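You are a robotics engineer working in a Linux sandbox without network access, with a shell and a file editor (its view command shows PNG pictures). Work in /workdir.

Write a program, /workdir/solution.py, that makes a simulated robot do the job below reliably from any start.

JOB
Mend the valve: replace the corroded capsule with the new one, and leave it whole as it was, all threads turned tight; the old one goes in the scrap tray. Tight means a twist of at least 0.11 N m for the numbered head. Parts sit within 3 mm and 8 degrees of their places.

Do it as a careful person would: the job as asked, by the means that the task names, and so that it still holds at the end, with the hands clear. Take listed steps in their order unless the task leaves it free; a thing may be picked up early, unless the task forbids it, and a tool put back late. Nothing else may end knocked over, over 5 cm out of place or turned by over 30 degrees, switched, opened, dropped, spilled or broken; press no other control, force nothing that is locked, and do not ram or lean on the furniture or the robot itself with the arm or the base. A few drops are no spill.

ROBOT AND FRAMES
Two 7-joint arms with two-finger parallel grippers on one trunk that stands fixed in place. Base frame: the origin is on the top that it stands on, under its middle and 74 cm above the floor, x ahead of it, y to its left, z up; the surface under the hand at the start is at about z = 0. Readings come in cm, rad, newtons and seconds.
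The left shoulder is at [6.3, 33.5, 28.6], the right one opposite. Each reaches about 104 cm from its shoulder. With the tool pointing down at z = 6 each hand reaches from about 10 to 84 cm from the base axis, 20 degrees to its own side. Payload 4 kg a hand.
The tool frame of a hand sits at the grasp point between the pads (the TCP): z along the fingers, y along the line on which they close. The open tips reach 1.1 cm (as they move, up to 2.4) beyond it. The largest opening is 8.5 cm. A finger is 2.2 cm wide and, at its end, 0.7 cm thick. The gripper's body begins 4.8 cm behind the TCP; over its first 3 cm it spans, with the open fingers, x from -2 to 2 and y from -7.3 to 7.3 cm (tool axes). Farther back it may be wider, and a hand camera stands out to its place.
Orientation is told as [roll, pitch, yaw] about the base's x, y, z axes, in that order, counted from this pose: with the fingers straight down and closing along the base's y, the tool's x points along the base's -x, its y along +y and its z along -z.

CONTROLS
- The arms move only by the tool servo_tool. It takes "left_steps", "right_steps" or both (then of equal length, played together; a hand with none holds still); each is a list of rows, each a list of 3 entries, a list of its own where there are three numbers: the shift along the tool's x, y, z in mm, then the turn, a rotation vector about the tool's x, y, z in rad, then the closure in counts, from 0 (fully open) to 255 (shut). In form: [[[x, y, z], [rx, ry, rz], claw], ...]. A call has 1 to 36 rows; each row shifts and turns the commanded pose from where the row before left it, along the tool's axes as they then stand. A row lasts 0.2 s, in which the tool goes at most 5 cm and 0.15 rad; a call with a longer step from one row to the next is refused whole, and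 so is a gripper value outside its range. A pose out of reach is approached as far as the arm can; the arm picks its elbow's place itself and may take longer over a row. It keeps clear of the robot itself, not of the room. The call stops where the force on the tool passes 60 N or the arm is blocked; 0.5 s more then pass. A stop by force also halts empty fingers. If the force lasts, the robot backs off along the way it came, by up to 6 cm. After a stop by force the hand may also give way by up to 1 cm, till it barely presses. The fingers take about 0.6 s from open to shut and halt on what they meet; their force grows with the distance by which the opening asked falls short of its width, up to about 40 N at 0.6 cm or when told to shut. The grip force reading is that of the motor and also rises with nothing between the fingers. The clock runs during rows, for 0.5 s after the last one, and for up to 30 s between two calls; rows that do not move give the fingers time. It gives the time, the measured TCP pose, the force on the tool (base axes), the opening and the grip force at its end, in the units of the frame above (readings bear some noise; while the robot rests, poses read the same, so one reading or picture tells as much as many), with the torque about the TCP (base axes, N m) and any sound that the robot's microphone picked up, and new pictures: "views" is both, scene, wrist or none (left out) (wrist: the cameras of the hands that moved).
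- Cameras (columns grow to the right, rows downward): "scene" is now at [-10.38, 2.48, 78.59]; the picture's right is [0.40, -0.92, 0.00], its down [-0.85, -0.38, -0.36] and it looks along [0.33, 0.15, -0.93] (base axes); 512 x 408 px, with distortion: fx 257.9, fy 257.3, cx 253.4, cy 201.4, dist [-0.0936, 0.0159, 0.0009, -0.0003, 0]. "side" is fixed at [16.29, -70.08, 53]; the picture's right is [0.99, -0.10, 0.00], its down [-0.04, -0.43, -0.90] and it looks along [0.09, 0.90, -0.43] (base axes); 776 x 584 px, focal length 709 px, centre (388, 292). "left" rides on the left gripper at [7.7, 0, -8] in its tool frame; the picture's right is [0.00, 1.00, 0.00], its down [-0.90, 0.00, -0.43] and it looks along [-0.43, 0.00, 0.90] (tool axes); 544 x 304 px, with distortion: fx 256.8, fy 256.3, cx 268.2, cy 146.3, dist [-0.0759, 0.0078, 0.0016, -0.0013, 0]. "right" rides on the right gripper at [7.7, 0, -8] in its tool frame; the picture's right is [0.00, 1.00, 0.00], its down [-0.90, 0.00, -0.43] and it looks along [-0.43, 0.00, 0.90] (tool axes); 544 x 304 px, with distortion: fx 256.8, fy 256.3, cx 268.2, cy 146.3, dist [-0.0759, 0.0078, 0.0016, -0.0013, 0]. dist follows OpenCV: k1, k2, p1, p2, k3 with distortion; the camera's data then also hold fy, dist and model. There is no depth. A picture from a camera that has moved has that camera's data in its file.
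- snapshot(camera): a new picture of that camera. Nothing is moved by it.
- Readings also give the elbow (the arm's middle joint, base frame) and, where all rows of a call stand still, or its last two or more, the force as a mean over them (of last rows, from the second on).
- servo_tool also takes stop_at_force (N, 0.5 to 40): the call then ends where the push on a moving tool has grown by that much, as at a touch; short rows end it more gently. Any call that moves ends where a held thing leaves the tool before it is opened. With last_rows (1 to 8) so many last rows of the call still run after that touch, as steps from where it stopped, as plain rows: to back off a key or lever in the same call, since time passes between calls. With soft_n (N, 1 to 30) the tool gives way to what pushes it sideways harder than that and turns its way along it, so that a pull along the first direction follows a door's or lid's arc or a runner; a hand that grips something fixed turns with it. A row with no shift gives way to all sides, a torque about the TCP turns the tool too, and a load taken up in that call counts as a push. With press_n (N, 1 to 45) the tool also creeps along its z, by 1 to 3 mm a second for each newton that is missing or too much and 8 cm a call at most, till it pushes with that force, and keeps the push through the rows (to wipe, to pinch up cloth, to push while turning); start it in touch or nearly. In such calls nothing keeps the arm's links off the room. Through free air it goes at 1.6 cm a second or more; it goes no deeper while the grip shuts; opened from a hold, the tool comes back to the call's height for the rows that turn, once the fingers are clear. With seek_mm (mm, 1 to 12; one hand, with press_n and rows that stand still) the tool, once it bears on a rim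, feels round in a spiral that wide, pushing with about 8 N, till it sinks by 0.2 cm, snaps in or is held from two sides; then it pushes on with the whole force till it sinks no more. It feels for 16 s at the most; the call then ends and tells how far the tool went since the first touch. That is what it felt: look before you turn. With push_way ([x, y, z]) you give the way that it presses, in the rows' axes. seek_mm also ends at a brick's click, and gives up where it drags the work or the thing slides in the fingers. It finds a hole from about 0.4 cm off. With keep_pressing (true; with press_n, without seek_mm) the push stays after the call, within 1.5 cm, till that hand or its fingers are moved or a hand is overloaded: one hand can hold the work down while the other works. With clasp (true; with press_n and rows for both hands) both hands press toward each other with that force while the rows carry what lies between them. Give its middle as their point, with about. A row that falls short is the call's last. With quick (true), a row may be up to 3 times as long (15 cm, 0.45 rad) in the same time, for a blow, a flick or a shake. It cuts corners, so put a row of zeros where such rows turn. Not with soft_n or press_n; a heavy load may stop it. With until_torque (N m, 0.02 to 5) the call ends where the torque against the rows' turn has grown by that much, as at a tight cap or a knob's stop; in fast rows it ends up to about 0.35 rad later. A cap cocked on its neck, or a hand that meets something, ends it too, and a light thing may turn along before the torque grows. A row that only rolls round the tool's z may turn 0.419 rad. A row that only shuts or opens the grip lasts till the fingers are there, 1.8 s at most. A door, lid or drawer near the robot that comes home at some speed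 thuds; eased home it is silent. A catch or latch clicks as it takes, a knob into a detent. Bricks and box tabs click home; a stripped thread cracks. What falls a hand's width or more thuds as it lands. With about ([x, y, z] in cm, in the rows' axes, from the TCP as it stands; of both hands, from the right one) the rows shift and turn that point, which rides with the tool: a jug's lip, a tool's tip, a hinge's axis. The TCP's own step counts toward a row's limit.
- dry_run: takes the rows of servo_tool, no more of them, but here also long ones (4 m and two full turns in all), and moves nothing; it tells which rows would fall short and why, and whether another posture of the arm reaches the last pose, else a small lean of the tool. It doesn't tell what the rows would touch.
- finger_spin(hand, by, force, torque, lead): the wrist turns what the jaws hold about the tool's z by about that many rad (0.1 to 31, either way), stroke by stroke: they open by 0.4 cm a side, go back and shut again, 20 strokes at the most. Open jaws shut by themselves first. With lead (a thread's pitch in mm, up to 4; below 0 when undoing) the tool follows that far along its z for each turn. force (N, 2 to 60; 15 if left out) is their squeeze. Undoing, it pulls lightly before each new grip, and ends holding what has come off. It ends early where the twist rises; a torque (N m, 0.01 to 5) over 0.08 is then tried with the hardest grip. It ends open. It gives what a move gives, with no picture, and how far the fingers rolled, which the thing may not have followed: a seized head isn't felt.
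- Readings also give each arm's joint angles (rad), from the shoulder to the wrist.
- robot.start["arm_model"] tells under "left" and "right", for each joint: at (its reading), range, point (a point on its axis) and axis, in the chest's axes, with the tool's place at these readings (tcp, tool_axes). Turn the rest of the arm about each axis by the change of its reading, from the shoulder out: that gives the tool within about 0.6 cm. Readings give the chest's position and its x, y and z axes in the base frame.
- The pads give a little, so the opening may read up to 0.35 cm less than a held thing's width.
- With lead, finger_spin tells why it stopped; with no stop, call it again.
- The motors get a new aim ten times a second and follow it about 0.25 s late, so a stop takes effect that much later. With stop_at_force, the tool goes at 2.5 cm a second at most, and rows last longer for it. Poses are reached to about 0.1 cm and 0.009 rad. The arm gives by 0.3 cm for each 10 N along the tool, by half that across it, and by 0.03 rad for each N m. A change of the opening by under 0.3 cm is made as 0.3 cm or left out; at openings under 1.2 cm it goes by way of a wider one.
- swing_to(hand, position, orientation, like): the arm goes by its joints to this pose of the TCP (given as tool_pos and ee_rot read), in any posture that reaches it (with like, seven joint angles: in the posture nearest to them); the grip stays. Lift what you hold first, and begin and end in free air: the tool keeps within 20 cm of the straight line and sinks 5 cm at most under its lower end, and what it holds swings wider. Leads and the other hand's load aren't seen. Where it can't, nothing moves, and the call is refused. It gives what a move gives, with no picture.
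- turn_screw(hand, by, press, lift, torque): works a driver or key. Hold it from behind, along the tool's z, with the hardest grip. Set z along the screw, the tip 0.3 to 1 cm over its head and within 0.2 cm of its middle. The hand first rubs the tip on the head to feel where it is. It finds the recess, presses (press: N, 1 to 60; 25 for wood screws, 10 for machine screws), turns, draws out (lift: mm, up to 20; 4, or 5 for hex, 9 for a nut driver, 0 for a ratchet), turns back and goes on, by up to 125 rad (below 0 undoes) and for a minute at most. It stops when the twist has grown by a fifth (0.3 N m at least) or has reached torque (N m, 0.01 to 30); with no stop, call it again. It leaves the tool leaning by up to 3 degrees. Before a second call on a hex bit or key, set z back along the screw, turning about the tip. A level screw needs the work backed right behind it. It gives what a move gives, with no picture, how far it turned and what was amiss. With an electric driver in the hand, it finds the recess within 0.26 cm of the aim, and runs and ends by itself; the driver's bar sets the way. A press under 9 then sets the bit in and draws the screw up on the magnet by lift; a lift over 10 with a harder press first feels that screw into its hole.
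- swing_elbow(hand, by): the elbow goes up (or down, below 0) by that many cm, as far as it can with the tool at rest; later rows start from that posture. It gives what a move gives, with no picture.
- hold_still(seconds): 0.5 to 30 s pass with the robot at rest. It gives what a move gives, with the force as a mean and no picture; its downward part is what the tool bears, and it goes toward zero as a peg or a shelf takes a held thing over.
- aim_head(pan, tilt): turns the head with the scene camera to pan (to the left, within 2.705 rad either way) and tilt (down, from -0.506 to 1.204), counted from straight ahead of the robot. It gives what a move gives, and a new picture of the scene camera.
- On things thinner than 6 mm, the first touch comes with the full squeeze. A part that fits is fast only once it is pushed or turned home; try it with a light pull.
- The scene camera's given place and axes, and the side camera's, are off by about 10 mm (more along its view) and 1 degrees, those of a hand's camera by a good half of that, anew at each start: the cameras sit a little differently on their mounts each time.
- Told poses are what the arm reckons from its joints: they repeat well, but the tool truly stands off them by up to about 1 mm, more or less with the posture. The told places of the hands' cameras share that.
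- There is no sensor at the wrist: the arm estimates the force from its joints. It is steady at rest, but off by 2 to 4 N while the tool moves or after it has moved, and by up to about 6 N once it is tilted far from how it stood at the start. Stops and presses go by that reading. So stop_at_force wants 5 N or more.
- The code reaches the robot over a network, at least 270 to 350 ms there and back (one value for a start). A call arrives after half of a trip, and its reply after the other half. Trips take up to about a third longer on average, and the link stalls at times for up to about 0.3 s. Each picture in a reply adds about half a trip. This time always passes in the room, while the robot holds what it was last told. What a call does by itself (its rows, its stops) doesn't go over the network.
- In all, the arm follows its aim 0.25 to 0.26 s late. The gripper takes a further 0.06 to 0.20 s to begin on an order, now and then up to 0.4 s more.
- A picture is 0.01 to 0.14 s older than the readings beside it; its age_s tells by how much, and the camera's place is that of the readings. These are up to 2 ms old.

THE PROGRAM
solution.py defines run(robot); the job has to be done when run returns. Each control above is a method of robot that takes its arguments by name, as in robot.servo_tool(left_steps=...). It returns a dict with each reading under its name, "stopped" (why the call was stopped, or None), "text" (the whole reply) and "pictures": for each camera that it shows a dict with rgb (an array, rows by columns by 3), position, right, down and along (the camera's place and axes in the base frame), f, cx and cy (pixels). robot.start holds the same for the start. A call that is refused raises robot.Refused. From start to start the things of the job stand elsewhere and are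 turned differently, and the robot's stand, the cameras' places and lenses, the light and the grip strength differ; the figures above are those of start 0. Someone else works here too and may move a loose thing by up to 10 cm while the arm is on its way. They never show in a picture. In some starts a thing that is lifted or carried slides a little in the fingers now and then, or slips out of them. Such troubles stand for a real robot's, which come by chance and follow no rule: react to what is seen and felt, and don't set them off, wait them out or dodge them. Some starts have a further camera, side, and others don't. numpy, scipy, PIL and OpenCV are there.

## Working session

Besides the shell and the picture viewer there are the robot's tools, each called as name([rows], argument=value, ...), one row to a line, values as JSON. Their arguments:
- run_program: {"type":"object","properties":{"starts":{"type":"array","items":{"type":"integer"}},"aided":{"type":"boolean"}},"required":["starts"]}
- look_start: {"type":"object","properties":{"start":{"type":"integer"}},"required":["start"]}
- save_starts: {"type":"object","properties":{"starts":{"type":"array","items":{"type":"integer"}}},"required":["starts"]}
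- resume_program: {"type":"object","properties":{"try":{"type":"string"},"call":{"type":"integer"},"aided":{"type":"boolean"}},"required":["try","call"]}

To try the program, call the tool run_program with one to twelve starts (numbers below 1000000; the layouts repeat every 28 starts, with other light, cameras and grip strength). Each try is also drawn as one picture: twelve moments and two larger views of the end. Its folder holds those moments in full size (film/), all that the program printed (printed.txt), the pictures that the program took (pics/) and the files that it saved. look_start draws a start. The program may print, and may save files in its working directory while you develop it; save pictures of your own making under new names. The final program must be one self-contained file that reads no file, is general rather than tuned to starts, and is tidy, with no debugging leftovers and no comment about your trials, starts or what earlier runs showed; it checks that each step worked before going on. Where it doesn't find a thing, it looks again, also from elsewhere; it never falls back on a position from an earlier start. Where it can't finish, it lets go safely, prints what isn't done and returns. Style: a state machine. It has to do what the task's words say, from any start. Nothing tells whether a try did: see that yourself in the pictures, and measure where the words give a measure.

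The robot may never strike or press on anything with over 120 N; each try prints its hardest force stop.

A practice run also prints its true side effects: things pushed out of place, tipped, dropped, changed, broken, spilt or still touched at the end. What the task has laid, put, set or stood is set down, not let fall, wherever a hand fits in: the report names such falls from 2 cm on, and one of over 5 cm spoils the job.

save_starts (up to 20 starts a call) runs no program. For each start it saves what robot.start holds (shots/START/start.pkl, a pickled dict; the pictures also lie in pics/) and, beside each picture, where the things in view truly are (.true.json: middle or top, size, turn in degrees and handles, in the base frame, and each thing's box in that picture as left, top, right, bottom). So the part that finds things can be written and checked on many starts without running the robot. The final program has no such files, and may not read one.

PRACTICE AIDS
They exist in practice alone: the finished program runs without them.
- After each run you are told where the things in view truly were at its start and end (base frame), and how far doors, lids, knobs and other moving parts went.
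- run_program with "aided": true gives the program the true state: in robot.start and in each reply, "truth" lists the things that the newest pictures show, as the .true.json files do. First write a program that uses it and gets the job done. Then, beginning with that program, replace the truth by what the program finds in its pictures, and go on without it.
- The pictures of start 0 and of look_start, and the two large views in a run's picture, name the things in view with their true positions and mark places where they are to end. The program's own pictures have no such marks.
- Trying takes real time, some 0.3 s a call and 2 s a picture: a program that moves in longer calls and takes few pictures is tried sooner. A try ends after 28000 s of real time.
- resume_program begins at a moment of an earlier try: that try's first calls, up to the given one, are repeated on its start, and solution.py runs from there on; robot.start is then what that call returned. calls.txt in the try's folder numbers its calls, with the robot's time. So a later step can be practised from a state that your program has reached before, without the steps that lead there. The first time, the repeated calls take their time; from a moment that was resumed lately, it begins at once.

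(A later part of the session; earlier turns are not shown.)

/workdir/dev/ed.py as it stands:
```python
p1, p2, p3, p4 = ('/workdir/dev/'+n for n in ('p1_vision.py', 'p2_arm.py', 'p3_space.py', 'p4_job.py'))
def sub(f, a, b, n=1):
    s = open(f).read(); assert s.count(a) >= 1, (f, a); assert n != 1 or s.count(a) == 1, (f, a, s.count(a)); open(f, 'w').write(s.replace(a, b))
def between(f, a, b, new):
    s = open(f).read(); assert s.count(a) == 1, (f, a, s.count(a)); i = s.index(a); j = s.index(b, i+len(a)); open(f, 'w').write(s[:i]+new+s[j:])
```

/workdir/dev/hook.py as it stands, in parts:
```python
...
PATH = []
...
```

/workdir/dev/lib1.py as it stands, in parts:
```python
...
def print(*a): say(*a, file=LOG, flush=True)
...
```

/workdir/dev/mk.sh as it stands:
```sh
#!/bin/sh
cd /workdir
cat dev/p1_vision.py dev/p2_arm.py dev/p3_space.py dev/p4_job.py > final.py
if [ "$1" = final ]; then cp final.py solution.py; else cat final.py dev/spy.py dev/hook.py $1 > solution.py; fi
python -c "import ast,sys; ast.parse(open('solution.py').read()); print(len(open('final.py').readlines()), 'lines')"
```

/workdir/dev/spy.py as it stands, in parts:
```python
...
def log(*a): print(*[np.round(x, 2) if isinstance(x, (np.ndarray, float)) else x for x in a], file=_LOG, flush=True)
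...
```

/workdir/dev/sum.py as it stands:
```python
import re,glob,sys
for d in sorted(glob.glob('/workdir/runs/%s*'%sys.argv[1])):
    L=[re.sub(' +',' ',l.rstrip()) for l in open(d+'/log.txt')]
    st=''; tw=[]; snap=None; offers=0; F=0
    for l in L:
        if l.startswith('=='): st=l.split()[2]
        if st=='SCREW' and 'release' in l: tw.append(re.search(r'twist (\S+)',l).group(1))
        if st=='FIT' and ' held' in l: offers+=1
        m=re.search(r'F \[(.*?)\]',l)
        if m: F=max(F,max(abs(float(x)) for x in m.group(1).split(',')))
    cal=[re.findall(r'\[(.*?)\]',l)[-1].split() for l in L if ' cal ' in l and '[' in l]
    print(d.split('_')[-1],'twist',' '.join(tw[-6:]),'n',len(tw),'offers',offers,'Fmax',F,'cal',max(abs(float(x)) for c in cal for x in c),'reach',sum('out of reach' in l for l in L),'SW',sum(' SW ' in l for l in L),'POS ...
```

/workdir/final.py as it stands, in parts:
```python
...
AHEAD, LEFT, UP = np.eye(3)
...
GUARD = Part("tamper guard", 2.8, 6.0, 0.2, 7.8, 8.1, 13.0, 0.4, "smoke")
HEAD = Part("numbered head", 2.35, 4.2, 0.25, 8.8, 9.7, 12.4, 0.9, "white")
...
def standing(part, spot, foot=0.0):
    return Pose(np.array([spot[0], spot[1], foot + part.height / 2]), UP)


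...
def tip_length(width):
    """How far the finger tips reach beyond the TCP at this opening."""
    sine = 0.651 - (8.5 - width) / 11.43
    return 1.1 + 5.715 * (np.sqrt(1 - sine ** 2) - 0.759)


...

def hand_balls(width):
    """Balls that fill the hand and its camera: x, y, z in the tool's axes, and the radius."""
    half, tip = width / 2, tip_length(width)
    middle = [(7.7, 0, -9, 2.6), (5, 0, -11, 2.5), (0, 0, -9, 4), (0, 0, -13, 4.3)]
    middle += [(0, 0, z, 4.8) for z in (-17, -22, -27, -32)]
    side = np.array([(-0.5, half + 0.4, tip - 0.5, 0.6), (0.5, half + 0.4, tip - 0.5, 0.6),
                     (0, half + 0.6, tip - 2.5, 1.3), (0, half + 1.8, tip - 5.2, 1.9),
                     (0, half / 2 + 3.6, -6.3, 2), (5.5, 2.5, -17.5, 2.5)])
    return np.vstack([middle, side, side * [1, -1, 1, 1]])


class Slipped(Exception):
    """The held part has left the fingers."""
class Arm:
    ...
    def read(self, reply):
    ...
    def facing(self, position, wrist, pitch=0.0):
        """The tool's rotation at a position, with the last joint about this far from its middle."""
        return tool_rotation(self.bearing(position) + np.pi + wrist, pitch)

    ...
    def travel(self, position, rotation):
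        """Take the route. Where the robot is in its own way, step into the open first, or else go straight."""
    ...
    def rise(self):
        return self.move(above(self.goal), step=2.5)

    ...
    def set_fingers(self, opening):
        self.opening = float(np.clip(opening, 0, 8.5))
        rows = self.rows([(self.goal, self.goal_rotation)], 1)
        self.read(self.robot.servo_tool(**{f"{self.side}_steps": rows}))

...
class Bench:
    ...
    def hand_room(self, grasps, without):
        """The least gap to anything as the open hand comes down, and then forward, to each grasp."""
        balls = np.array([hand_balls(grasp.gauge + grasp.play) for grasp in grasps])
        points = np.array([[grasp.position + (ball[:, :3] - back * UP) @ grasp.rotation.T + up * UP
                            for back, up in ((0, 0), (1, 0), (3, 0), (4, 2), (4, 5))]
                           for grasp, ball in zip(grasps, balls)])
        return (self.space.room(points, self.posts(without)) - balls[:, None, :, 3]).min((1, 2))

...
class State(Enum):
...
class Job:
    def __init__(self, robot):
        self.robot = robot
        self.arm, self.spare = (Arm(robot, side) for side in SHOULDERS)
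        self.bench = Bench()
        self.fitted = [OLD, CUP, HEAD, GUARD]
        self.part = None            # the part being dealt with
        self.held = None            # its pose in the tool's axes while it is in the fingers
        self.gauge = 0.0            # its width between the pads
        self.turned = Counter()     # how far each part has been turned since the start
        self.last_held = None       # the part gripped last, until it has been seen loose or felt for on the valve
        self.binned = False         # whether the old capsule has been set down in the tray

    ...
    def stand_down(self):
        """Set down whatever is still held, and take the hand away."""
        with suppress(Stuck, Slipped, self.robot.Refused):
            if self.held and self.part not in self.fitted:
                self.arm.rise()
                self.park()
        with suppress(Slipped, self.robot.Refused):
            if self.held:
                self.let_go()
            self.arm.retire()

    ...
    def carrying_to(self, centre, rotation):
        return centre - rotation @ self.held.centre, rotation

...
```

run_program(starts=[309,222,311,316,217,226,233,245], aided=true)

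```text
start 309: the program ran to its end; ended at 1235 s after 501 calls; force stops 0; side effects: rv old was dropped, not set down; picture: runs/040_start309/film.png
truly, at the start (base frame, cm): capsule middle [36.3, -7.0, 1.6], turned -63.0 degrees; numbered head middle [23.0, -6.0, 10.9], turned -90.0 degrees; tamper guard middle [23.0, -6.0, 10.8], turned -90.0 degrees; scrap top [26.3, -20.0, 0.4], turned -62.0 degrees; leaflet middle [54.0, -12.3, 13.3], turned -80.0 degrees; scrap tray middle [26.3, -20.0, 1.1], turned -62.0 degrees; folded teal t-shirt middle [60.8, -55.0, 3.1], turned 1.0 degrees; folded blue t-shirt middle [60.5, -55.9, 1.0], turned -1.0 degrees
truly, at the end (base frame, cm): capsule middle [22.9, -6.0, 10.4], turned -42.0 degrees; numbered head middle [23.0, -6.0, 10.9], turned -94.0 degrees; tamper guard middle [23.0, -6.0, 10.8], turned 53.0 degrees; corroded capsule middle [26.5, -20.1, 2.0], turned -33.0 degrees; scrap top [26.3, -20.0, 0.4], turned -62.0 degrees; grey lead plug middle [24.8, 42.3, 0.7], turned 180.0 degrees
The valve is mended, and the corroded capsule is in the scrap tray.
surv take park DROP reco:tam find:tam sear:tam take unsc park take park take scra DROP reco:cor find:cor sear:cor pick scra find:new pick fit find:pre pick fit find:num pick fit scre find:tam sear:tam pick park DROP reco:tam find:tam sear:tam sear:tam pick park find:tam sear:tam pick park find:tam sear:tam pick park find:tam sear:tam pick fit snap insp

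start 222: the program ran to its end; ended at 1728 s after 650 calls; force stops 0; side effects: rv old was dropped, not set down; picture: runs/040_start222/film.png
truly, at the start (base frame, cm): capsule middle [34.9, 11.9, 1.6], turned 171.0 degrees; numbered head middle [23.0, 9.0, 10.9], turned -90.0 degrees; tamper guard middle [23.0, 9.0, 10.8], turned -90.0 degrees; scrap top [24.4, -2.2, 0.4], turned 94.0 degrees; leaflet middle [56.9, 10.7, 13.3], turned -106.0 degrees; black lead plug middle [29.6, 41.4, 0.7], turned 180.0 degrees; white lead middle [24.6, 37.0, 0.3]; white lead plug middle [24.8, 25.6, 0.7], turned -180.0 degrees; white lead plug middle [24.8, 48.5, 0.7], turned 0.0 degrees; yellow lead plug middle [20.0, 29.7, 0.7], turned 180.0 degrees; scrap tray middle [24.4, -2.2, 1.1], turned 94.0 degrees
truly, at the end (base frame, cm): capsule middle [23.0, 9.0, 10.4], turned -100.0 degrees; pressure cup middle [23.0, 9.1, 11.6], turned -79.0 degrees; numbered head middle [20.9, -3.9, 3.2], turned 169.0 degrees; tamper guard middle [9.0, 14.0, 3.0], turned -60.0 degrees; corroded capsule middle [27.3, -4.0, 1.4], turned -18.0 degrees; scrap top [23.6, -2.1, 0.4], turned 93.0 degrees; grey lead plug middle [24.8, 57.3, 0.7], turned 180.0 degrees; white lead plug middle [24.8, 48.5, 0.7], turned 0.0 degrees; black lead plug middle [29.6, 41.4, 0.7], turned 180.0 degrees
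Stopped: step SEARCH keeps failing. Not done: fit the numbered head; fit the tamper guard.
surv take park take unsc park DROP reco:num find:num sear:num sear:num take park take scra DROP reco:cor find:cor sear:cor pick scra find:new pick FAR find:new sear:new pick park DROP reco:new find:new sear:new sear:new pick park find:new sear:new pick park find:new sear:new pick fit find:pre pick fit find:num sear:num pick park find:num sear:num pick park find:num sear:num pick fit DROP reco:num find:num sear:num sear:num pick find:num sear:num pick find:num sear:num pick find:num sear:num pick find:num sear:num pick find:num sear:num pick find:num sear:num pick find:num sear:num pick find:num sear:num pick find:num sear:num pick find:num sear:num pick find:num sear:num pick find:num sear:num pick find:num sear:num pick find:num

start 311: the program ran to its end; ended at 2623 s after 1423 calls; force stops 0; side effects: none; picture: runs/040_start311/film.png
truly, at the start (base frame, cm): capsule middle [15.5, 10.9, 1.6], turned 171.0 degrees; numbered head middle [23.0, 9.0, 10.9], turned -90.0 degrees; tamper guard middle [23.0, 9.0, 10.8], turned -90.0 degrees; scrap top [24.8, -5.5, 0.4], turned -78.0 degrees; leaflet middle [53.4, 1.2, 13.3], turned -89.0 degrees; black lead plug middle [29.6, 41.4, 0.7], turned 180.0 degrees; scrap tray middle [24.8, -5.5, 1.1], turned -78.0 degrees; white lead middle [24.6, 37.0, 0.3]; white lead plug middle [24.8, 25.6, 0.7], turned -180.0 degrees
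truly, at the end (base frame, cm): numbered head middle [23.0, 9.0, 10.9], turned 101.0 degrees; tamper guard middle [23.0, 9.0, 10.8], turned -90.0 degrees; corroded capsule middle [44.5, -32.7, 2.0], turned -47.0 degrees; scrap top [44.8, -30.6, 0.4], turned 10.0 degrees; grey lead plug middle [24.8, 57.3, 0.7], turned 180.0 degrees; white lead plug middle [24.8, 48.5, 0.7], turned 0.0 degrees; black lead plug middle [29.6, 41.4, 0.7], turned 180.0 degrees
The valve is mended, and the corroded capsule is in the scrap tray.
surv take park take unsc park DROP reco:num find:num sear:num take park take scra DROP reco:cor find:cor sear:cor pick scra find:new pick FAR reco:new find:new sear:new sear:new pick park find:new sear:new pick fit find:pre pick fit find:num sear:num pick park find:num sear:num pick park find:num sear:num pick fit DROP reco:num find:num sear:num sear:num pick park park park park find:num sear:num pick reco:num find:num sear:num pick reco:num find:num sear:num pick reco:num find:num sear:num pick reco:num find:num sear:num pick reco:num find:num sear:num pick reco:num find:num sear:num pick sear:num pick sear:num pick reco:num find:num sear:num pick park park reco:num find:num sear:num find:cor sear:cor sear:cor find:num sear:num pick park find:num sear:num pick fit scre find:tam pick fit snap insp

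start 316: the program ran to its end; ended at 1158 s after 450 calls; force stops 0; side effects: none; picture: runs/040_start316/film.png
truly, at the start (base frame, cm): capsule middle [22.1, 8.7, 1.6], turned 53.0 degrees; numbered head middle [23.0, -1.0, 10.9], turned -90.0 degrees; tamper guard middle [23.0, -1.0, 10.8], turned -90.0 degrees; scrap top [16.7, -14.0, 0.4], turned -81.0 degrees; leaflet middle [57.0, -8.4, 13.3], turned -84.0 degrees; white lead plug middle [24.8, 15.6, 0.7], turned -180.0 degrees; black lead plug middle [29.6, 31.4, 0.7], turned -180.0 degrees; white lead middle [24.6, 27.0, 0.3]; yellow lead plug middle [20.0, 19.7, 0.7], turned -180.0 degrees; scrap tray middle [16.7, -14.0, 1.1], turned -81.0 degrees
truly, at the end (base frame, cm): capsule middle [22.9, -1.0, 10.4], turned 57.0 degrees; pressure cup middle [22.9, -1.1, 11.6], turned -138.0 degrees; numbered head middle [23.0, -1.0, 10.9], turned -92.0 degrees; tamper guard middle [23.0, -1.0, 10.8], turned -130.0 degrees; corroded capsule middle [16.6, -13.5, 1.4], turned 119.0 degrees; scrap top [16.7, -14.0, 0.4], turned -81.0 degrees; grey lead plug middle [24.8, 47.3, 0.7], turned -180.0 degrees
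The valve is mended, and the corroded capsule is in the scrap tray.
surv take park take unsc park take park DROP reco:pre find:pre sear:pre sear:pre take scra DROP reco:cor find:cor sear:cor sear:cor pick scra find:new pick fit find:pre sear:pre pick FAR find:pre sear:pre sear:pre pick fit find:num pick fit scre find:tam pick fit snap insp

start 217: the program ran to its end; ended at 1771 s after 698 calls; force stops 0; side effects: none; picture: runs/040_start217/film.png
truly, at the start (base frame, cm): capsule middle [31.9, 5.4, 1.6], turned -48.0 degrees; numbered head middle [23.0, -11.0, 10.9], turned -90.0 degrees; tamper guard middle [23.0, -11.0, 10.8], turned -90.0 degrees; scrap top [37.9, -14.6, 0.4], turned 148.0 degrees; leaflet middle [59.1, -9.8, 13.3], turned -99.0 degrees; scrap tray middle [37.9, -14.6, 1.1], turned 148.0 degrees
truly, at the end (base frame, cm): capsule middle [23.0, -11.0, 10.4], turned -74.0 degrees; numbered head middle [23.0, -11.0, 10.9], turned 89.0 degrees; tamper guard middle [23.0, -11.0, 10.8], turned -91.0 degrees; corroded capsule middle [37.2, -15.7, 2.0], turned -59.0 degrees; scrap top [38.0, -14.5, 0.4], turned 148.0 degrees
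The valve is mended, and the corroded capsule is in the scrap tray.
surv take park take unsc park DROP reco:num find:num sear:num sear:num take park take scra find:new pick park DROP reco:new find:new sear:new sear:new pick park find:new sear:new pick park find:new sear:new pick sear:new sear:new pick fit find:pre pick fit find:num sear:num pick park find:num sear:num pick park find:num sear:num pick fit DROP reco:num find:num sear:num sear:num pick park find:num sear:num pick sear:num pick sear:num pick park find:num sear:num pick park find:num sear:num pick fit scre find:tam pick fit snap insp

start 226: the program ran to its end; ended at 744 s after 305 calls; force stops 0; side effects: none; picture: runs/040_start226/film.png
truly, at the start (base frame, cm): capsule middle [32.1, -21.7, 1.6], turned -125.0 degrees; numbered head middle [23.0, -11.0, 10.9], turned -90.0 degrees; tamper guard middle [23.0, -11.0, 10.8], turned -90.0 degrees; scrap top [11.1, -13.3, 0.4], turned 45.0 degrees; leaflet middle [61.4, -5.7, 13.3], turned -90.0 degrees; white lead plug middle [24.8, 5.6, 0.7], turned -180.0 degrees
truly, at the end (base frame, cm): capsule middle [23.0, -11.0, 10.4], turned -129.0 degrees; numbered head middle [23.0, -11.0, 10.9], turned -90.0 degrees; tamper guard middle [23.0, -11.0, 10.8], turned -96.0 degrees; corroded capsule middle [11.1, -13.0, 2.0], turned -104.0 degrees; scrap top [11.1, -13.3, 0.4], turned 45.0 degrees
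The valve is mended, and the corroded capsule is in the scrap tray.
surv take park take unsc park take park take scra find:new pick fit find:pre pick fit find:num pick fit scre find:tam pick fit snap insp

start 233: the program ran to its end; ended at 2255 s after 869 calls; force stops 0; side effects: rv old was dropped, not set down; picture: runs/040_start233/film.png
truly, at the start (base frame, cm): capsule middle [32.9, 18.0, 1.6], turned -135.0 degrees; numbered head middle [18.4, 5.7, 10.9], turned 135.0 degrees; tamper guard middle [18.4, 5.7, 10.8], turned 135.0 degrees; scrap top [14.2, -5.5, 0.4], turned 73.0 degrees; yellow lead plug middle [35.2, -6.9, 0.7], turned 45.0 degrees; white lead plug middle [28.8, -7.3, 0.7], turned 45.0 degrees; white lead middle [37.0, -15.3, 0.3]; black lead plug middle [36.6, -21.9, 0.7], turned 45.0 degrees; white lead plug middle [45.1, -23.6, 0.7], turned -135.0 degrees; scrap tray middle [14.2, -5.5, 1.1], turned 73.0 degrees
truly, at the end (base frame, cm): capsule middle [18.4, 5.7, 10.4], turned 90.0 degrees; numbered head middle [18.4, 5.7, 10.9], turned 97.0 degrees; tamper guard middle [18.4, 5.7, 10.8], turned 87.0 degrees; corroded capsule middle [14.4, -6.0, 1.4], turned -46.0 degrees; scrap top [14.0, -5.5, 0.4], turned 71.0 degrees
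The valve is mended, and the corroded capsule is in the scrap tray.
surv take park take unsc park take park take scra DROP reco:cor find:cor sear:cor pick scra find:new pick fit DROP reco:new find:new sear:new sear:new pick park find:new sear:new pick fit find:pre pick fit find:num pick fit DROP reco:num find:num sear:num take reco:num find:num sear:num sear:num pick park find:num sear:num pick park find:num sear:num pick fit scre find:tam pick reco:tam find:tam sear:tam sear:tam pick park DROP reco:tam find:tam sear:tam sear:tam pick park find:tam sear:tam pick reco:tam find:tam sear:tam sear:tam pick park reco:tam find:tam sear:tam pick fit reco:tam find:tam sear:tam sear:tam pick park find:tam sear:tam pick park find:tam sear:tam pick park find:tam sear:tam pick fit snap insp

start 245: the program ran to its end; ended at 987 s after 345 calls; force stops 0; side effects: rv capsule on the floor; picture: runs/040_start245/film.png
truly, at the start (base frame, cm): capsule middle [31.9, 5.4, 1.6], turned -48.0 degrees; numbered head middle [23.0, -11.0, 10.9], turned -90.0 degrees; tamper guard middle [23.0, -11.0, 10.8], turned -90.0 degrees; scrap top [37.9, -14.6, 0.4], turned 148.0 degrees; leaflet middle [59.1, -9.8, 13.3], turned -99.0 degrees; scrap tray middle [37.9, -14.6, 1.1], turned 148.0 degrees; white lead plug middle [24.8, 5.6, 0.7], turned -180.0 degrees
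truly, at the end (base frame, cm): capsule middle [12.4, -21.4, -73.0], turned -87.0 degrees; pressure cup middle [8.0, -14.1, 0.9], turned -108.0 degrees; numbered head middle [23.0, -26.0, 2.1], turned -178.0 degrees; tamper guard middle [27.0, 1.3, 2.8], turned 111.0 degrees; corroded capsule middle [38.0, -14.8, 2.0], turned -158.0 degrees; scrap top [38.0, -14.7, 0.4], turned 147.0 degrees
Stopped: the new capsule is not to be seen. Not done: fit the new capsule; fit the pressure cup; fit the numbered head; fit the tamper guard.
surv take park DROP reco:tam find:tam sear:tam sear:tam take unsc park take park take scra find:new pick park DROP reco:new find:new sear:new take reco:new find:new sear:new pick reco:new find:new sear:new
```

```bash
cd /workdir && cp dev/final_037.py solution.py && python dev/sum.py 040 && n=$(grep -n "DROP numbered" runs/040_start222/log.txt | tail -1 | cut -d: -f1); sed -n "$((n-3)),$((n+36))p" runs/040_start222/log.txt | cut -c1-180
```

```text
start217 twist 0.01 0.08 0.01 0.19 0.42 0.25 n 10 offers 6 Fmax 32.8 cal 0.04 reach 0 SW 3 POST 8 leant 0 novalve 6
start222 twist  n 0 offers 2 Fmax 6.1 cal 0.04 reach 0 SW 4 POST 9 leant 0 novalve 8
start226 twist -0.06 0.06 0.01 0.09 0.29 0.3 n 9 offers 6 Fmax 32.0 cal 0.03 reach 1 SW 1 POST 0 leant 0 novalve 0
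start233 twist 0.08 0.12 0.24 0.22 0.56 0.28 n 13 offers 5 Fmax 22.6 cal 0.03 reach 1 SW 4 POST 16 leant 0 novalve 18
start245 twist  n 0 offers 0 Fmax 4.3 cal 0.05 reach 0 SW 4 POST 0 leant 0 novalve 8
start309 twist -0.12 0.0 -0.05 0.12 0.63 0.47 n 10 offers 7 Fmax 17.9 cal 0.09 reach 5 SW 8 POST 15 leant 0 novalve 6
start311 twist -0.01 -0.01 0.0 0.01 0.32 0.41 n 8 offers 4 Fmax 24.5 cal 0.03 reach 16 SW 9 POST 18 leant 0 novalve 24
start316 twist 0.01 0.01 -0.02 0.2 0.55 0.59 n 9 offers 7 Fmax 24.8 cal 0.03 reach 0 SW 4 POST 0 leant 0 novalve 4
      T 438 numbered head [21.0, -3.5, 3.3] 163.0 135
      T 438 scrap tray [23.6, -2.1, 1.1] 93.0 0
   # 438 l 1183.7 [22.92, 9.01, 21.91] [-0.005, 0.005, 1.375] F [-0.8, -0.7, 0.6] Mz -0.07 w 5.85  ['stops so far: 1']
   DROP numbered head [22.92  9.01 21.91]
== 438 RECOVER numbered head left 1183.7
      T 439 numbered head [20.9, -3.9, 3.2] 169.0 149
   # 440 l 1187.2 [22.92, 9.01, 21.9] [-0.004, 0.005, 1.374] F [-0.7, -0.8, 0.7] Mz -0.08 w 6.24  ['stops so far: 1']
   release [22.93  9.04 18.6 ] twist 0.01 wrist -0.79
   # 441 l 1188.2 [22.93, 9.01, 22.0] [-0.005, 0.005, 1.374] F [-0.7, -0.9, 0.0] Mz -0.1 w 6.24  ['stops so far: 1']
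   # 443 l 1191.8 [23.06, 8.99, 22.02] [0.005, -0.002, 1.373] F [-1.0, -1.2, -0.8] Mz -0.05 w 6.24  ['stops so far: 1']
      T 444 pressure cup [23.0, 9.1, 11.6] -79.0 0
      T 444 corroded capsule [27.3, -4.0, 1.4] -18.0 90
   on_valve numbered head False
   # 445 l 1197.0 [23.11, 8.97, 21.99] [0.001, 0.0, 2.969] F [-2.3, -1.7, 0.3] Mz -0.03 w 6.24  ['stops so far: 1']
   on_valve numbered head False
== 446 FIND numbered head left 1197.0
== 446 SEARCH numbered head left 1197.0
   # 447 l 1201.3 [22.91, 9.03, 22.05] [0.0, 0.0, -2.017] F [-0.9, -0.7, 0.1] Mz -0.12 w 6.24  ['stops so far: 1']
   # 449 l 1207.3 [22.95, 8.98, 22.01] [-0.002, -0.002, 2.168] F [-2.0, -1.0, -0.6] Mz 0.03 w 6.24  ['stops so far: 1']
   # 451 l 1213.4 [22.9, 8.99, 22.01] [0.0, 0.0, 0.068] F [-1.6, -0.4, 0.6] Mz -0.02 w 6.24  ['stops so far: 1']
   sight corroded 1 12 1.79 [27.07 -5.1   1.4   0.3   0.95  0.  ] err [-0.23 -1.1   0.  ] tilt 90
   sight numbered 3 15 1.34 [21.01 -4.31  2.75 -0.59  0.81  0.  ] err [ 0.11 -0.41 -0.45] tilt 149
== 452 SEARCH numbered head left 1213.4
   # 453 l 1216.8 [20.97, -4.28, 21.9] [0.005, 0.004, -0.159] F [-1.4, -0.7, 0.3] Mz -0.01 w 6.24  ['stops so far: 1']
   # 455 l 1222.8 [20.95, -4.34, 22.02] [-0.002, -0.002, 1.937] F [-1.4, -0.7, -1.6] Mz 0.03 w 6.24  ['stops so far: 1']
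   # 457 l 1228.8 [21.02, -4.32, 21.94] [0.002, 0.002, -2.246] F [-0.7, -0.2, -0.5] Mz -0.08 w 6.24  ['stops so far: 1']
   sight numbered 3 15 1.38 [21.46 -3.67  2.75 -0.15  0.99  0.  ] err [ 0.56  0.23 -0.45] tilt 149
   # 459 l 1235.7 [22.58, -10.59, 21.96] [-0.002, 0.0, 1.691] F [-1.2, -0.2, -0.3] Mz -0.02 w 6.24  ['stops so far: 1']
== 460 PICK numbered head left 1235.7
   plan -0.1 [21.52 -4.03  4.54 -0.23 -0.2   0.74  4.7   1.5   4.57  0.07] call 461
   # 462 l 1237.8 [22.58, -10.59, 21.97] [-0.002, 0.0, 1.693] F [-1.2, -0.3, -0.4] Mz -0.02 w 6.24  ['stops so far: 1']
   # 463 l 1239.9 [21.73, -5.23, 22.03] [0.005, -0.199, 1.728] F [-1.7, -1.6, 0.6] Mz -0.04 w 6.24  ['stops so far: 1']
   # 464 l 1245.3 [21.73, -5.39, 10.96] [0.005, -0.199, 1.726] F [-0.2, -2.4, 2.2] Mz -0.03 w 6.24  ['stops so far: 1']
   sight numbered 1 4 1.47 [20.86 -3.32  2.75 -0.27 -0.96  0.  ] err [-0.04  0.58 -0.45] tilt 149
   # 466 l 1248.1 [21.69, -5.38, 22.06] [0.005, -0.198, 1.728] F [-0.7, -1.7, -0.4] Mz -0.15 w 6.24  ['stops so far: 1']
== 466 FIND numbered head left 1248.1
== 466 SEARCH numbered head left 1248.1
   # 467 l 1253.4 [20.85, -3.4, 22.03] [0.002, 0.004, -0.155] F [-0.8, -1.4, 0.2] Mz -0.17 w 6.24  ['stops so far: 1']
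   # 469 l 1259.4 [20.83, -3.36, 22.02] [-0.002, 0.0, 1.948] F [-1.7, -1.2, -0.1] Mz -0.01 w 6.24  ['stops so far: 1']
   # 471 l 1265.5 [20.84, -3.38, 21.98] [0.0, 0.002, -2.232] F [-1.2, -0.4, -0.2] Mz 0.05 w 6.24  ['stops so far: 1']
```

```bash
cd /workdir && n=$(grep -n "DROP numbered" runs/040_start311/log.txt | tail -1 | cut -d: -f1); sed -n "$((n-3)),$((n+85))p" runs/040_start311/log.txt | grep -v "on_valve" | cut -c1-165
```

```text
      T 365 corroded capsule [23.5, -5.4, 2.0] -129.0 0
      T 365 scrap tray [24.9, -5.5, 1.1] -78.0 0
   # 365 r 985.4 [26.02, 4.9, 21.95] [0.001, -0.003, -1.927] F [1.1, -0.2, 2.1] Mz 0.06 w 5.89  ['heard: thud']
   DROP numbered head [26.02  4.9  21.95]
== 365 RECOVER numbered head right 985.4
      T 366 numbered head [27.5, -3.6, 2.7] 105.0 92
      T 366 corroded capsule [23.3, -5.4, 2.0] -129.0 0
   release [26.04  4.83 18.64] twist 0.0 wrist 0.12
== 373 FIND numbered head right 999.7
== 373 SEARCH numbered head right 999.7
   sight corroded 1 12 1.79 [23.38 -5.42  2.    0.    0.    1.  ] err [ 0.08 -0.02  0.  ] tilt 0
   sight numbered 3 15 1.71 [27.6  -3.6   2.75  0.97  0.25  0.  ] err [ 0.1  -0.    0.05] tilt 92
== 379 SEARCH numbered head right 1016.2
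   sight numbered 3 15 1.75 [27.63 -3.53  2.75  0.97  0.24  0.  ] err [0.13 0.07 0.05] tilt 92
== 387 PICK numbered head right 1036.4
   plan -0.1 [27.63 -3.53  4.03 -0.71  0.    0.42  4.7   1.5   9.14  0.12] call 388
   sight numbered 1 4 1.39 [27.55 -3.56  2.75 -0.98 -0.21  0.  ] err [0.05 0.04 0.05] tilt 92
      T 396 numbered head [27.4, -3.7, 2.9] 107.0 93
      T 396 corroded capsule [23.2, -5.8, 2.0] -132.0 0
      T 396 scrap tray [25.2, -6.1, 1.1] -76.0 0
      T 397 numbered head [27.4, -3.7, 2.9] 107.0 94
   held [-0.03  0.    1.17] [-1.   -0.03 -0.  ] err [ 0.18 -0.12  0.15]
      T 398 numbered head [27.4, -3.7, 5.9] 108.0 96
      T 398 corroded capsule [23.2, -5.8, 4.9] -132.0 2
      T 398 scrap tray [25.1, -6.1, 4.0] -76.0 2
      T 399 numbered head [27.4, -3.7, 20.8] 111.0 99
      T 399 corroded capsule [23.2, -5.8, 19.7] -132.0 2
      T 399 scrap tray [25.2, -6.0, 18.8] -77.0 2
== 399 PARK numbered head right 1071.3
      T 400 corroded capsule [23.2, -5.8, 19.7] -133.0 3
      T 400 scrap tray [25.1, -6.0, 18.7] -77.0 3
   plan -0.5 [ 32.98 -15.97   3.52   1.6    0.     0.31   4.7    1.5   17.69   5.5 ] call 400
      T 401 numbered head [33.2, -16.1, 20.9] -136.0 100
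      T 401 corroded capsule [36.7, -19.2, 19.7] -21.0 3
      T 401 scrap tray [36.1, -17.3, 18.8] 35.0 3
      T 402 numbered head [33.2, -16.1, 20.8] -137.0 100
      T 402 corroded capsule [36.6, -19.2, 19.7] -21.0 3
   held [-0.03 -0.    0.26] [-1.   -0.03 -0.  ] err [ 0.24 -0.08 -0.78]
      T 403 numbered head [33.1, -16.1, 3.2] -136.0 100
      T 403 corroded capsule [36.6, -19.3, 2.1] -21.0 2
      T 403 scrap tray [36.1, -17.3, 1.2] 35.0 2
      T 404 numbered head [33.1, -16.1, 3.0] -136.0 100
      T 404 corroded capsule [36.6, -19.2, 2.0] -21.0 0
      T 404 scrap tray [36.2, -17.3, 1.1] 35.0 0
   # 404 r 1089.9 [32.98, -15.95, 3.91] [-0.002, 0.002, -0.956] F [0.8, -0.1, 1.7] Mz 0.24 w 4.77 stopped in row 2 (right hand): TOUCH 
      T 405 numbered head [33.2, -16.1, 4.9] -137.0 100
      T 405 corroded capsule [36.7, -19.3, 3.8] -21.0 3
      T 405 scrap tray [36.2, -17.3, 2.9] 35.0 3
      T 406 numbered head [33.2, -16.1, 21.0] -136.0 100
      T 406 corroded capsule [36.6, -19.2, 19.9] -21.0 3
      T 406 scrap tray [36.1, -17.3, 18.9] 35.0 3
== 406 PARK numbered head right 1093.5
      T 407 corroded capsule [36.6, -19.2, 19.8] -21.0 4
      T 407 scrap tray [36.1, -17.3, 18.8] 35.0 4
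   plan -0.5 [ 35.99 -22.97   2.61   1.6    0.     0.27   4.7    1.5   20.45   3.66] call 407
      T 408 numbered head [36.1, -23.2, 21.0] -151.0 100
      T 408 corroded capsule [38.7, -27.1, 19.8] -35.0 4
      T 408 scrap tray [38.7, -25.1, 18.8] 21.0 4
   held [-0.03  0.    0.05] [-1.   -0.03 -0.  ] err [ 0.18 -0.08 -0.95]
      T 410 numbered head [36.2, -23.2, 3.4] -151.0 100
      T 410 corroded capsule [38.8, -27.1, 2.3] -35.0 3
      T 410 scrap tray [38.8, -25.1, 1.3] 21.0 3
      T 411 numbered head [36.2, -23.2, 3.0] -151.0 100
      T 411 corroded capsule [38.8, -27.1, 2.0] -35.0 0
      T 411 scrap tray [38.8, -25.1, 1.1] 21.0 0
   # 411 r 1108.1 [36.05, -22.99, 3.94] [0.0, -0.002, -1.204] F [-0.8, -0.9, 2.1] Mz 0.17 w 4.77 stopped in row 2 (right hand): TOUCH 
      T 412 numbered head [36.1, -23.3, 4.9] -151.0 100
      T 412 corroded capsule [38.7, -27.2, 3.7] -35.0 4
      T 412 scrap tray [38.7, -25.2, 2.8] 21.0 4
      T 413 numbered head [36.2, -23.2, 21.0] -151.0 100
      T 413 corroded capsule [38.8, -27.1, 19.8] -35.0 4
      T 413 scrap tray [38.7, -25.1, 18.9] 21.0 4
== 413 PARK numbered head right 1111.7
      T 414 numbered head [36.1, -23.2, 21.0] -151.0 100
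      T 414 corroded capsule [38.7, -27.1, 19.8] -35.0 4
      T 414 scrap tray [38.7, -25.1, 18.8] 21.0 4
   plan -0.5 [31.97 17.    2.4   2.    0.    0.74  4.7   1.5  22.54  1.9 ] call 414
      T 415 numbered head [32.3, 17.1, 20.9] -84.0 100
      T 415 corroded capsule [36.9, 17.9, 19.7] 31.0 5
      T 415 scrap tray [35.0, 18.7, 18.7] 87.0 5
   held [-0.03  0.    0.09] [-1.   -0.03 -0.  ] err [ 0.25 -0.06 -0.9 ]
   sight corroded 1 12 0.0 None err None tilt 5
      T 417 numbered head [32.2, 17.1, 3.3] -84.0 100
      T 417 corroded capsule [36.8, 17.9, 2.2] 31.0 2
      T 417 scrap tray [35.0, 18.7, 1.3] 87.0 2
      T 418 numbered head [32.2, 17.1, 3.0] -84.0 100
      T 418 corroded capsule [36.8, 17.9, 2.0] 31.0 0
```

```bash
cd /workdir && grep -n "hand_balls" dev/p*.py && cat > /tmp/e.py <<'E'
import sys; sys.path.insert(0, '/workdir/dev')
from ed import *
between(p2, "def hand_balls(width):", "    middle = [(7.7", '''def hand_balls(gauge, play):
    """Balls that fill the open hand, its camera and its tips once shut: x, y, z in the tool's axes, and the radius."""
    half, tip = (gauge + play) / 2, tip_length(gauge + play)
''')
sub(p2, '''(0, half / 2 + 3.6, -6.3, 2), (5.5, 2.5, -17.5, 2.5)])''',
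        '''(0, half / 2 + 3.6, -6.3, 2), (5.5, 2.5, -17.5, 2.5),
                     (0, gauge / 2 + 0.4, tip_length(gauge) - 0.5, 0.6)])''')
sub(p3, "hand_balls(grasp.gauge + grasp.play)", "hand_balls(grasp.gauge, grasp.play)")
sub(p4, '''            arm.rise()
            return State.FIND
        position = grasp.position''', '''            self.replans += 1
            if self.replans % 3:    # a part that leans on something never shows twice alike, and is tried all the same
                arm.rise()
                return State.FIND
        position = grasp.position''')
sub(p4, '''        self.binned = False  ''', '''        self.replans = 0            # how often a part has shown elsewhere from close by
        self.binned = False  ''')
E
python /tmp/e.py && cat > dev/intray.py <<'E'


# ======== development only: parts are let fall over the tray before they are fitted
import random as _random
_RNG = _random.Random(); _DONE = set(); _fit0 = Job.fit
def _fit(self):
    if self.part in (HEAD, GUARD) and self.part not in _DONE and (self.part is HEAD or _RNG.random() < .5):
        _DONE.add(self.part); arm = self.arm; PATH.append('TRAYDROP'); tray = self.bench.tray
        spot = tray.centre + tray.axis * _RNG.uniform(-3.5, 3.5) + np.cross(UP, tray.axis) * _RNG.uniform(-2.5, 2.5)
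        position, rotation = self.carrying_to(standing(self.part, spot, _RNG.uniform(7, 11)).centre, arm.facing(spot, 0))
        arm.travel(position, rotation); arm.set_fingers(self.gauge + 1.5); log('   DROP', self.part.name, arm.position)
        raise Slipped()
    return _fit0(self)
Job.fit = _fit
E
sh dev/mk.sh dev/intray.py; awk 'length>120' final.py | wc -l
```

```text
dev/p2_arm.py:38:def hand_balls(width):
dev/p3_space.py:96:        balls = np.array([hand_balls(grasp.gauge + grasp.play) for grasp in grasps])
1452 lines
0
```

run_program(starts=[222,311,309,316,217,313], aided=true)

```text
start 222: the program ran to its end; ended at 882 s after 329 calls; force stops 0; side effects: none; picture: runs/041_start222/film.png
truly, at the start (base frame, cm): capsule middle [34.9, 11.9, 1.6], turned 171.0 degrees; numbered head middle [23.0, 9.0, 10.9], turned -90.0 degrees; tamper guard middle [23.0, 9.0, 10.8], turned -90.0 degrees; scrap top [24.4, -2.2, 0.4], turned 94.0 degrees; leaflet middle [56.9, 10.7, 13.3], turned -106.0 degrees; black lead plug middle [29.6, 41.4, 0.7], turned 180.0 degrees; white lead middle [24.6, 37.0, 0.3]; white lead plug middle [24.8, 25.6, 0.7], turned -180.0 degrees; white lead plug middle [24.8, 48.5, 0.7], turned 0.0 degrees; yellow lead plug middle [20.0, 29.7, 0.7], turned 180.0 degrees; scrap tray middle [24.4, -2.2, 1.1], turned 94.0 degrees
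truly, at the end (base frame, cm): capsule middle [23.0, 9.1, 10.4], turned 135.0 degrees; numbered head middle [23.0, 9.0, 10.9], turned -93.0 degrees; tamper guard middle [23.0, 9.0, 10.8], turned -89.0 degrees; corroded capsule middle [25.4, -1.0, 2.0], turned -63.0 degrees; scrap top [24.4, -2.2, 0.4], turned 94.0 degrees; grey lead plug middle [24.8, 57.3, 0.7], turned 180.0 degrees; white lead plug middle [24.8, 48.5, 0.7], turned 0.0 degrees; black lead plug middle [29.6, 41.4, 0.7], turned 180.0 degrees
The valve is mended, and the corroded capsule is in the scrap tray.
surv take park take unsc park take park take scra find:new pick fit find:pre pick fit find:num pick TRAYDROP reco:num find:num sear:num sear:num pick fit scre find:tam pick fit snap insp

start 311: the program ran to its end; ended at 1149 s after 432 calls; force stops 0; side effects: none; picture: runs/041_start311/film.png
truly, at the start (base frame, cm): capsule middle [15.5, 10.9, 1.6], turned 171.0 degrees; numbered head middle [23.0, 9.0, 10.9], turned -90.0 degrees; tamper guard middle [23.0, 9.0, 10.8], turned -90.0 degrees; scrap top [24.8, -5.5, 0.4], turned -78.0 degrees; leaflet middle [53.4, 1.2, 13.3], turned -89.0 degrees; black lead plug middle [29.6, 41.4, 0.7], turned 180.0 degrees; scrap tray middle [24.8, -5.5, 1.1], turned -78.0 degrees; white lead middle [24.6, 37.0, 0.3]; white lead plug middle [24.8, 25.6, 0.7], turned -180.0 degrees
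truly, at the end (base frame, cm): numbered head middle [23.0, 9.0, 10.9], turned 4.0 degrees; tamper guard middle [23.0, 9.0, 10.8], turned -84.0 degrees; corroded capsule middle [25.1, -5.7, 2.0], turned -89.0 degrees; scrap top [24.9, -5.5, 0.4], turned -78.0 degrees; grey lead plug middle [24.8, 57.3, 0.7], turned 180.0 degrees; white lead plug middle [24.8, 48.5, 0.7], turned 0.0 degrees; black lead plug middle [29.6, 41.4, 0.7], turned 180.0 degrees
The valve is mended, and the corroded capsule is in the scrap tray.
surv take park reco:tam find:tam sear:tam take unsc park take park take scra find:new pick fit find:pre pick fit find:num pick TRAYDROP reco:num find:num sear:num sear:num pick park find:num sear:num pick park find:num sear:num pick park find:num sear:num pick fit scre find:tam sear:tam pick fit snap insp

start 309: the program ran to its end; ended at 1999 s after 765 calls; force stops 0; side effects: none; picture: runs/041_start309/film.png
truly, at the start (base frame, cm): capsule middle [36.3, -7.0, 1.6], turned -63.0 degrees; numbered head middle [23.0, -6.0, 10.9], turned -90.0 degrees; tamper guard middle [23.0, -6.0, 10.8], turned -90.0 degrees; scrap top [26.3, -20.0, 0.4], turned -62.0 degrees; leaflet middle [54.0, -12.3, 13.3], turned -80.0 degrees; scrap tray middle [26.3, -20.0, 1.1], turned -62.0 degrees; folded teal t-shirt middle [60.8, -55.0, 3.1], turned 1.0 degrees; folded blue t-shirt middle [60.5, -55.9, 1.0], turned -1.0 degrees
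truly, at the end (base frame, cm): capsule middle [23.0, -6.0, 10.4], turned -42.0 degrees; numbered head middle [23.0, -6.0, 10.9], turned -125.0 degrees; tamper guard middle [23.0, -6.0, 10.8], turned -11.0 degrees; corroded capsule middle [26.4, -19.8, 2.0], turned -47.0 degrees; scrap top [26.3, -20.0, 0.4], turned -62.0 degrees
The valve is mended, and the corroded capsule is in the scrap tray.
surv take park take unsc park take park take scra find:new pick fit find:pre pick fit find:num pick TRAYDROP reco:num find:num sear:num sear:num pick sear:num pick sear:num pick sear:num pick sear:num pick sear:num pick park find:num sear:num pick reco:num find:num sear:num sear:num pick park find:num sear:num pick park find:num sear:num pick fit scre find:tam pick TRAYDROP reco:tam find:tam sear:tam sear:tam take reco:tam find:tam sear:tam sear:tam pick park find:tam sear:tam pick park find:tam sear:tam pick fit snap insp

start 316: the program ran to its end; ended at 1004 s after 384 calls; force stops 0; side effects: none; picture: runs/041_start316/film.png
truly, at the start (base frame, cm): capsule middle [22.1, 8.7, 1.6], turned 53.0 degrees; numbered head middle [23.0, -1.0, 10.9], turned -90.0 degrees; tamper guard middle [23.0, -1.0, 10.8], turned -90.0 degrees; scrap top [16.7, -14.0, 0.4], turned -81.0 degrees; leaflet middle [57.0, -8.4, 13.3], turned -84.0 degrees; white lead plug middle [24.8, 15.6, 0.7], turned -180.0 degrees; black lead plug middle [29.6, 31.4, 0.7], turned -180.0 degrees; white lead middle [24.6, 27.0, 0.3]; yellow lead plug middle [20.0, 19.7, 0.7], turned -180.0 degrees; scrap tray middle [16.7, -14.0, 1.1], turned -81.0 degrees
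truly, at the end (base frame, cm): capsule middle [23.0, -0.9, 10.4], turned -125.0 degrees; numbered head middle [23.0, -1.0, 10.9], turned -92.0 degrees; tamper guard middle [23.0, -1.0, 10.8], turned -90.0 degrees; corroded capsule middle [17.1, -13.8, 2.0], turned -69.0 degrees; scrap top [16.7, -13.9, 0.4], turned -81.0 degrees; grey lead plug middle [24.8, 47.3, 0.7], turned -180.0 degrees
The valve is mended, and the corroded capsule is in the scrap tray.
surv take park take unsc park take park take scra find:new pick fit find:pre pick fit find:num pick TRAYDROP reco:num find:num sear:num pick park find:num sear:num pick park find:num sear:num pick fit scre find:tam pick find:tam pick fit snap insp

start 217: the program ran to its end; ended at 1189 s after 463 calls; force stops 0; side effects: none; picture: runs/041_start217/film.png
truly, at the start (base frame, cm): capsule middle [31.9, 5.4, 1.6], turned -48.0 degrees; numbered head middle [23.0, -11.0, 10.9], turned -90.0 degrees; tamper guard middle [23.0, -11.0, 10.8], turned -90.0 degrees; scrap top [37.9, -14.6, 0.4], turned 148.0 degrees; leaflet middle [59.1, -9.8, 13.3], turned -99.0 degrees; scrap tray middle [37.9, -14.6, 1.1], turned 148.0 degrees
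truly, at the end (base frame, cm): capsule middle [23.0, -11.0, 10.4], turned -12.0 degrees; numbered head middle [23.0, -11.0, 10.9], turned -94.0 degrees; tamper guard middle [23.0, -11.0, 10.8], turned -92.0 degrees; corroded capsule middle [38.0, -14.6, 2.0], turned -158.0 degrees; scrap top [37.9, -14.6, 0.4], turned 148.0 degrees
The valve is mended, and the corroded capsule is in the scrap tray.
surv take park take unsc park take park take scra find:new pick park find:new pick fit find:pre pick fit find:num pick TRAYDROP reco:num find:num sear:num sear:num pick fit scre find:tam pick TRAYDROP reco:tam find:tam sear:tam take reco:tam find:tam sear:tam pick fit snap insp

start 313: the program ran to its end; ended at 1553 s after 597 calls; force stops 0; side effects: none; picture: runs/041_start313/film.png
truly, at the start (base frame, cm): capsule middle [8.3, 12.2, 1.6], turned 175.0 degrees; numbered head middle [23.0, 4.0, 10.9], turned -90.0 degrees; tamper guard middle [23.0, 4.0, 10.8], turned -90.0 degrees; scrap top [21.0, -6.9, 0.4], turned 99.0 degrees; leaflet middle [58.2, -1.4, 13.3], turned -83.0 degrees; black lead plug middle [29.6, 36.4, 0.7], turned 180.0 degrees; white lead plug middle [24.8, 20.6, 0.7], turned -180.0 degrees; white lead middle [24.6, 32.0, 0.3]; yellow lead plug middle [20.0, 24.7, 0.7], turned 180.0 degrees; white lead plug middle [24.8, 43.5, 0.7], turned 0.0 degrees; scrap tray middle [21.0, -6.9, 1.1], turned 99.0 degrees
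truly, at the end (base frame, cm): capsule middle [23.0, 4.0, 10.4], turned -149.0 degrees; numbered head middle [23.0, 4.0, 10.9], turned -154.0 degrees; tamper guard middle [23.0, 4.0, 10.8], turned -90.0 degrees; corroded capsule middle [22.1, -6.8, 2.0], turned -70.0 degrees; scrap top [20.9, -6.6, 0.4], turned 98.0 degrees; grey lead plug middle [24.8, 52.3, 0.7], turned 180.0 degrees; white lead plug middle [24.8, 43.5, 0.7], turned 0.0 degrees
The valve is mended, and the corroded capsule is in the scrap tray.
surv take park find:tam take unsc park take park take scra find:new sear:new pick fit find:pre pick fit find:num pick sear:num sear:num pick reco:num find:num sear:num pick park find:num sear:num pick TRAYDROP reco:num find:num sear:num pick find:num sear:num pick find:num sear:num pick reco:num find:num sear:num pick find:num sear:num pick find:num sear:num pick park find:num sear:num pick park find:num sear:num pick park find:num sear:num pick fit scre find:tam pick fit snap insp
```

```bash
cd /workdir && sh dev/mk.sh final && cmp final.py solution.py && awk 'length>120' solution.py | wc -l && python - <<'E'
import ast, re, collections
s = open('/workdir/solution.py').read(); t = ast.parse(s)
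words = collections.Counter(re.findall(r'\w+', s))
names = set()
for n in ast.walk(t):
    if isinstance(n, (ast.FunctionDef, ast.ClassDef)): names.add(n.name)
    elif isinstance(n, ast.Name) and isinstance(n.ctx, ast.Store): names.add(n.id)
    elif isinstance(n, ast.Attribute) and isinstance(n.ctx, ast.Store): names.add(n.attr)
    elif isinstance(n, ast.alias): names.add(n.asname or n.name)
print('used once only:', sorted(n for n in names if words[n] < 2))
print('suspicious:', re.findall(r'truth|open\(|\blog\(|DROP|development', s))
E
diff dev/final_037.py solution.py
```

```text
1452 lines
0
used once only: ['choose', 'inspect', 'recover', 'screw', 'search', 'survey', 'unscrew']
suspicious: ['log(', 'log(']
405,407c405,407
< def hand_balls(width):
<     """Balls that fill the hand and its camera: x, y, z in the tool's axes, and the radius."""
<     half, tip = width / 2, tip_length(width)
---
> def hand_balls(gauge, play):
>     """Balls that fill the open hand, its camera and its tips once shut: x, y, z in the tool's axes, and the radius."""
>     half, tip = (gauge + play) / 2, tip_length(gauge + play)
412c412,413
<                      (0, half / 2 + 3.6, -6.3, 2), (5.5, 2.5, -17.5, 2.5)])
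---
>                      (0, half / 2 + 3.6, -6.3, 2), (5.5, 2.5, -17.5, 2.5),
>                      (0, gauge / 2 + 0.4, tip_length(gauge) - 0.5, 0.6)])
527,529d527
<         if abs(self.joints[4]) > 2.2:
<             self.swing_aside()
<         self.lift_elbow()
530a529,530
>             self.untwist()
>             self.lift_elbow()
540a541,545
>     def untwist(self):
>         """With its shoulder or its wrist flipped over, the arm soon brings a joint to its end."""
>         if abs(self.joints[0]) > 2.3 or abs(self.joints[4]) > 2.2:
>             self.swing_aside()
> 
547a553
>         self.move(np.r_[self.goal[:2], self.aside[2]])
580c586
<         if not self.travel(self.aside, self.facing(self.aside, np.clip(self.wrist, -1, 1))):
---
>         if not self.travel(self.aside, self.facing(self.aside, np.clip(self.wrist, -1, 1))) or self.joints[1] < 0:
600c606
<     CORNER = np.array([-25.0, -55.0, 0.0])
---
>     CORNER = np.array([-25.0, -80.0, 0.0])
604c610
<         self.solid = np.ones((90, 111, 29), bool)
---
>         self.solid = np.ones((90, 161, 29), bool)
652c658
<         self.upset = set()  # parts that may not stand upright
---
>         self.upset = {}     # parts that have fallen, each with how firmly it is known which end is its top
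677c683
<         balls = np.array([hand_balls(grasp.gauge + grasp.play) for grasp in grasps])
---
>         balls = np.array([hand_balls(grasp.gauge, grasp.play) for grasp in grasps])
724c730,735
<         """The pose with its axis pointing to the part's top. The capsules are alike at both ends."""
---
>         """The pose with its axis pointing to the part's top, by these views and by all that was seen since it fell.
>         The capsules are alike at both ends."""
>         if pose.lying:
>             self.upset.setdefault(part, 0.0)
>         if part in (OLD, NEW) or part not in self.upset:
>             return pose
726,727c737,738
<         evidence = (0.5 if thought.lying else 0.1) * pose.axis @ thought.axis
<         evidence += pose.axis[2] if part in (OLD, NEW) else sum(closed_top(view, part, pose) for view in views)
---
>         evidence = self.upset[part] * pose.axis @ thought.axis + sum(closed_top(view, part, pose) for view in views)
>         self.upset[part] = float(np.clip(abs(evidence), 0.3 * bool(views), 1.0))
881a893
>         self.replans = 0            # how often a part has shown elsewhere from close by
976c988
<         if not -0.45 < self.arm.width - self.gauge < 0.3:
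---
>         if not -min(0.15 * self.gauge, 0.45) < self.arm.width - self.gauge < 0.3:
1016a1029
>         arm.untwist()
1239d1251
<         bench.upset.add(part)
1241a1254
>         stations += [(arm.aside, HIGH_Z, 40) for arm in (self.arm, self.spare)]
1243a1257,1258
>             if spot is self.spare.aside:
>                 self.use(self.spare)
1260c1275
<             bench.loose[part] = standing(part, seen.centre)
---
>             bench.loose[part] = bench.right_end_up([], part, seen)
1297,1298c1312,1315
<             arm.rise()
<             return State.FIND
---
>             self.replans += 1
>             if self.replans % 3:    # a part that leans on something never shows twice alike, and is tried all the same
>                 arm.rise()
>                 return State.FIND
1355c1372,1373
<             self.held.axis = -self.held.axis
---
>             self.held.axis = -self.held.axis    # it does not go on, so it is the wrong way up
>             self.bench.upset[part] = 1.0
1418c1436
<         self.bench.upset.add(part)
---
>         self.bench.upset[part] = 0.1
```

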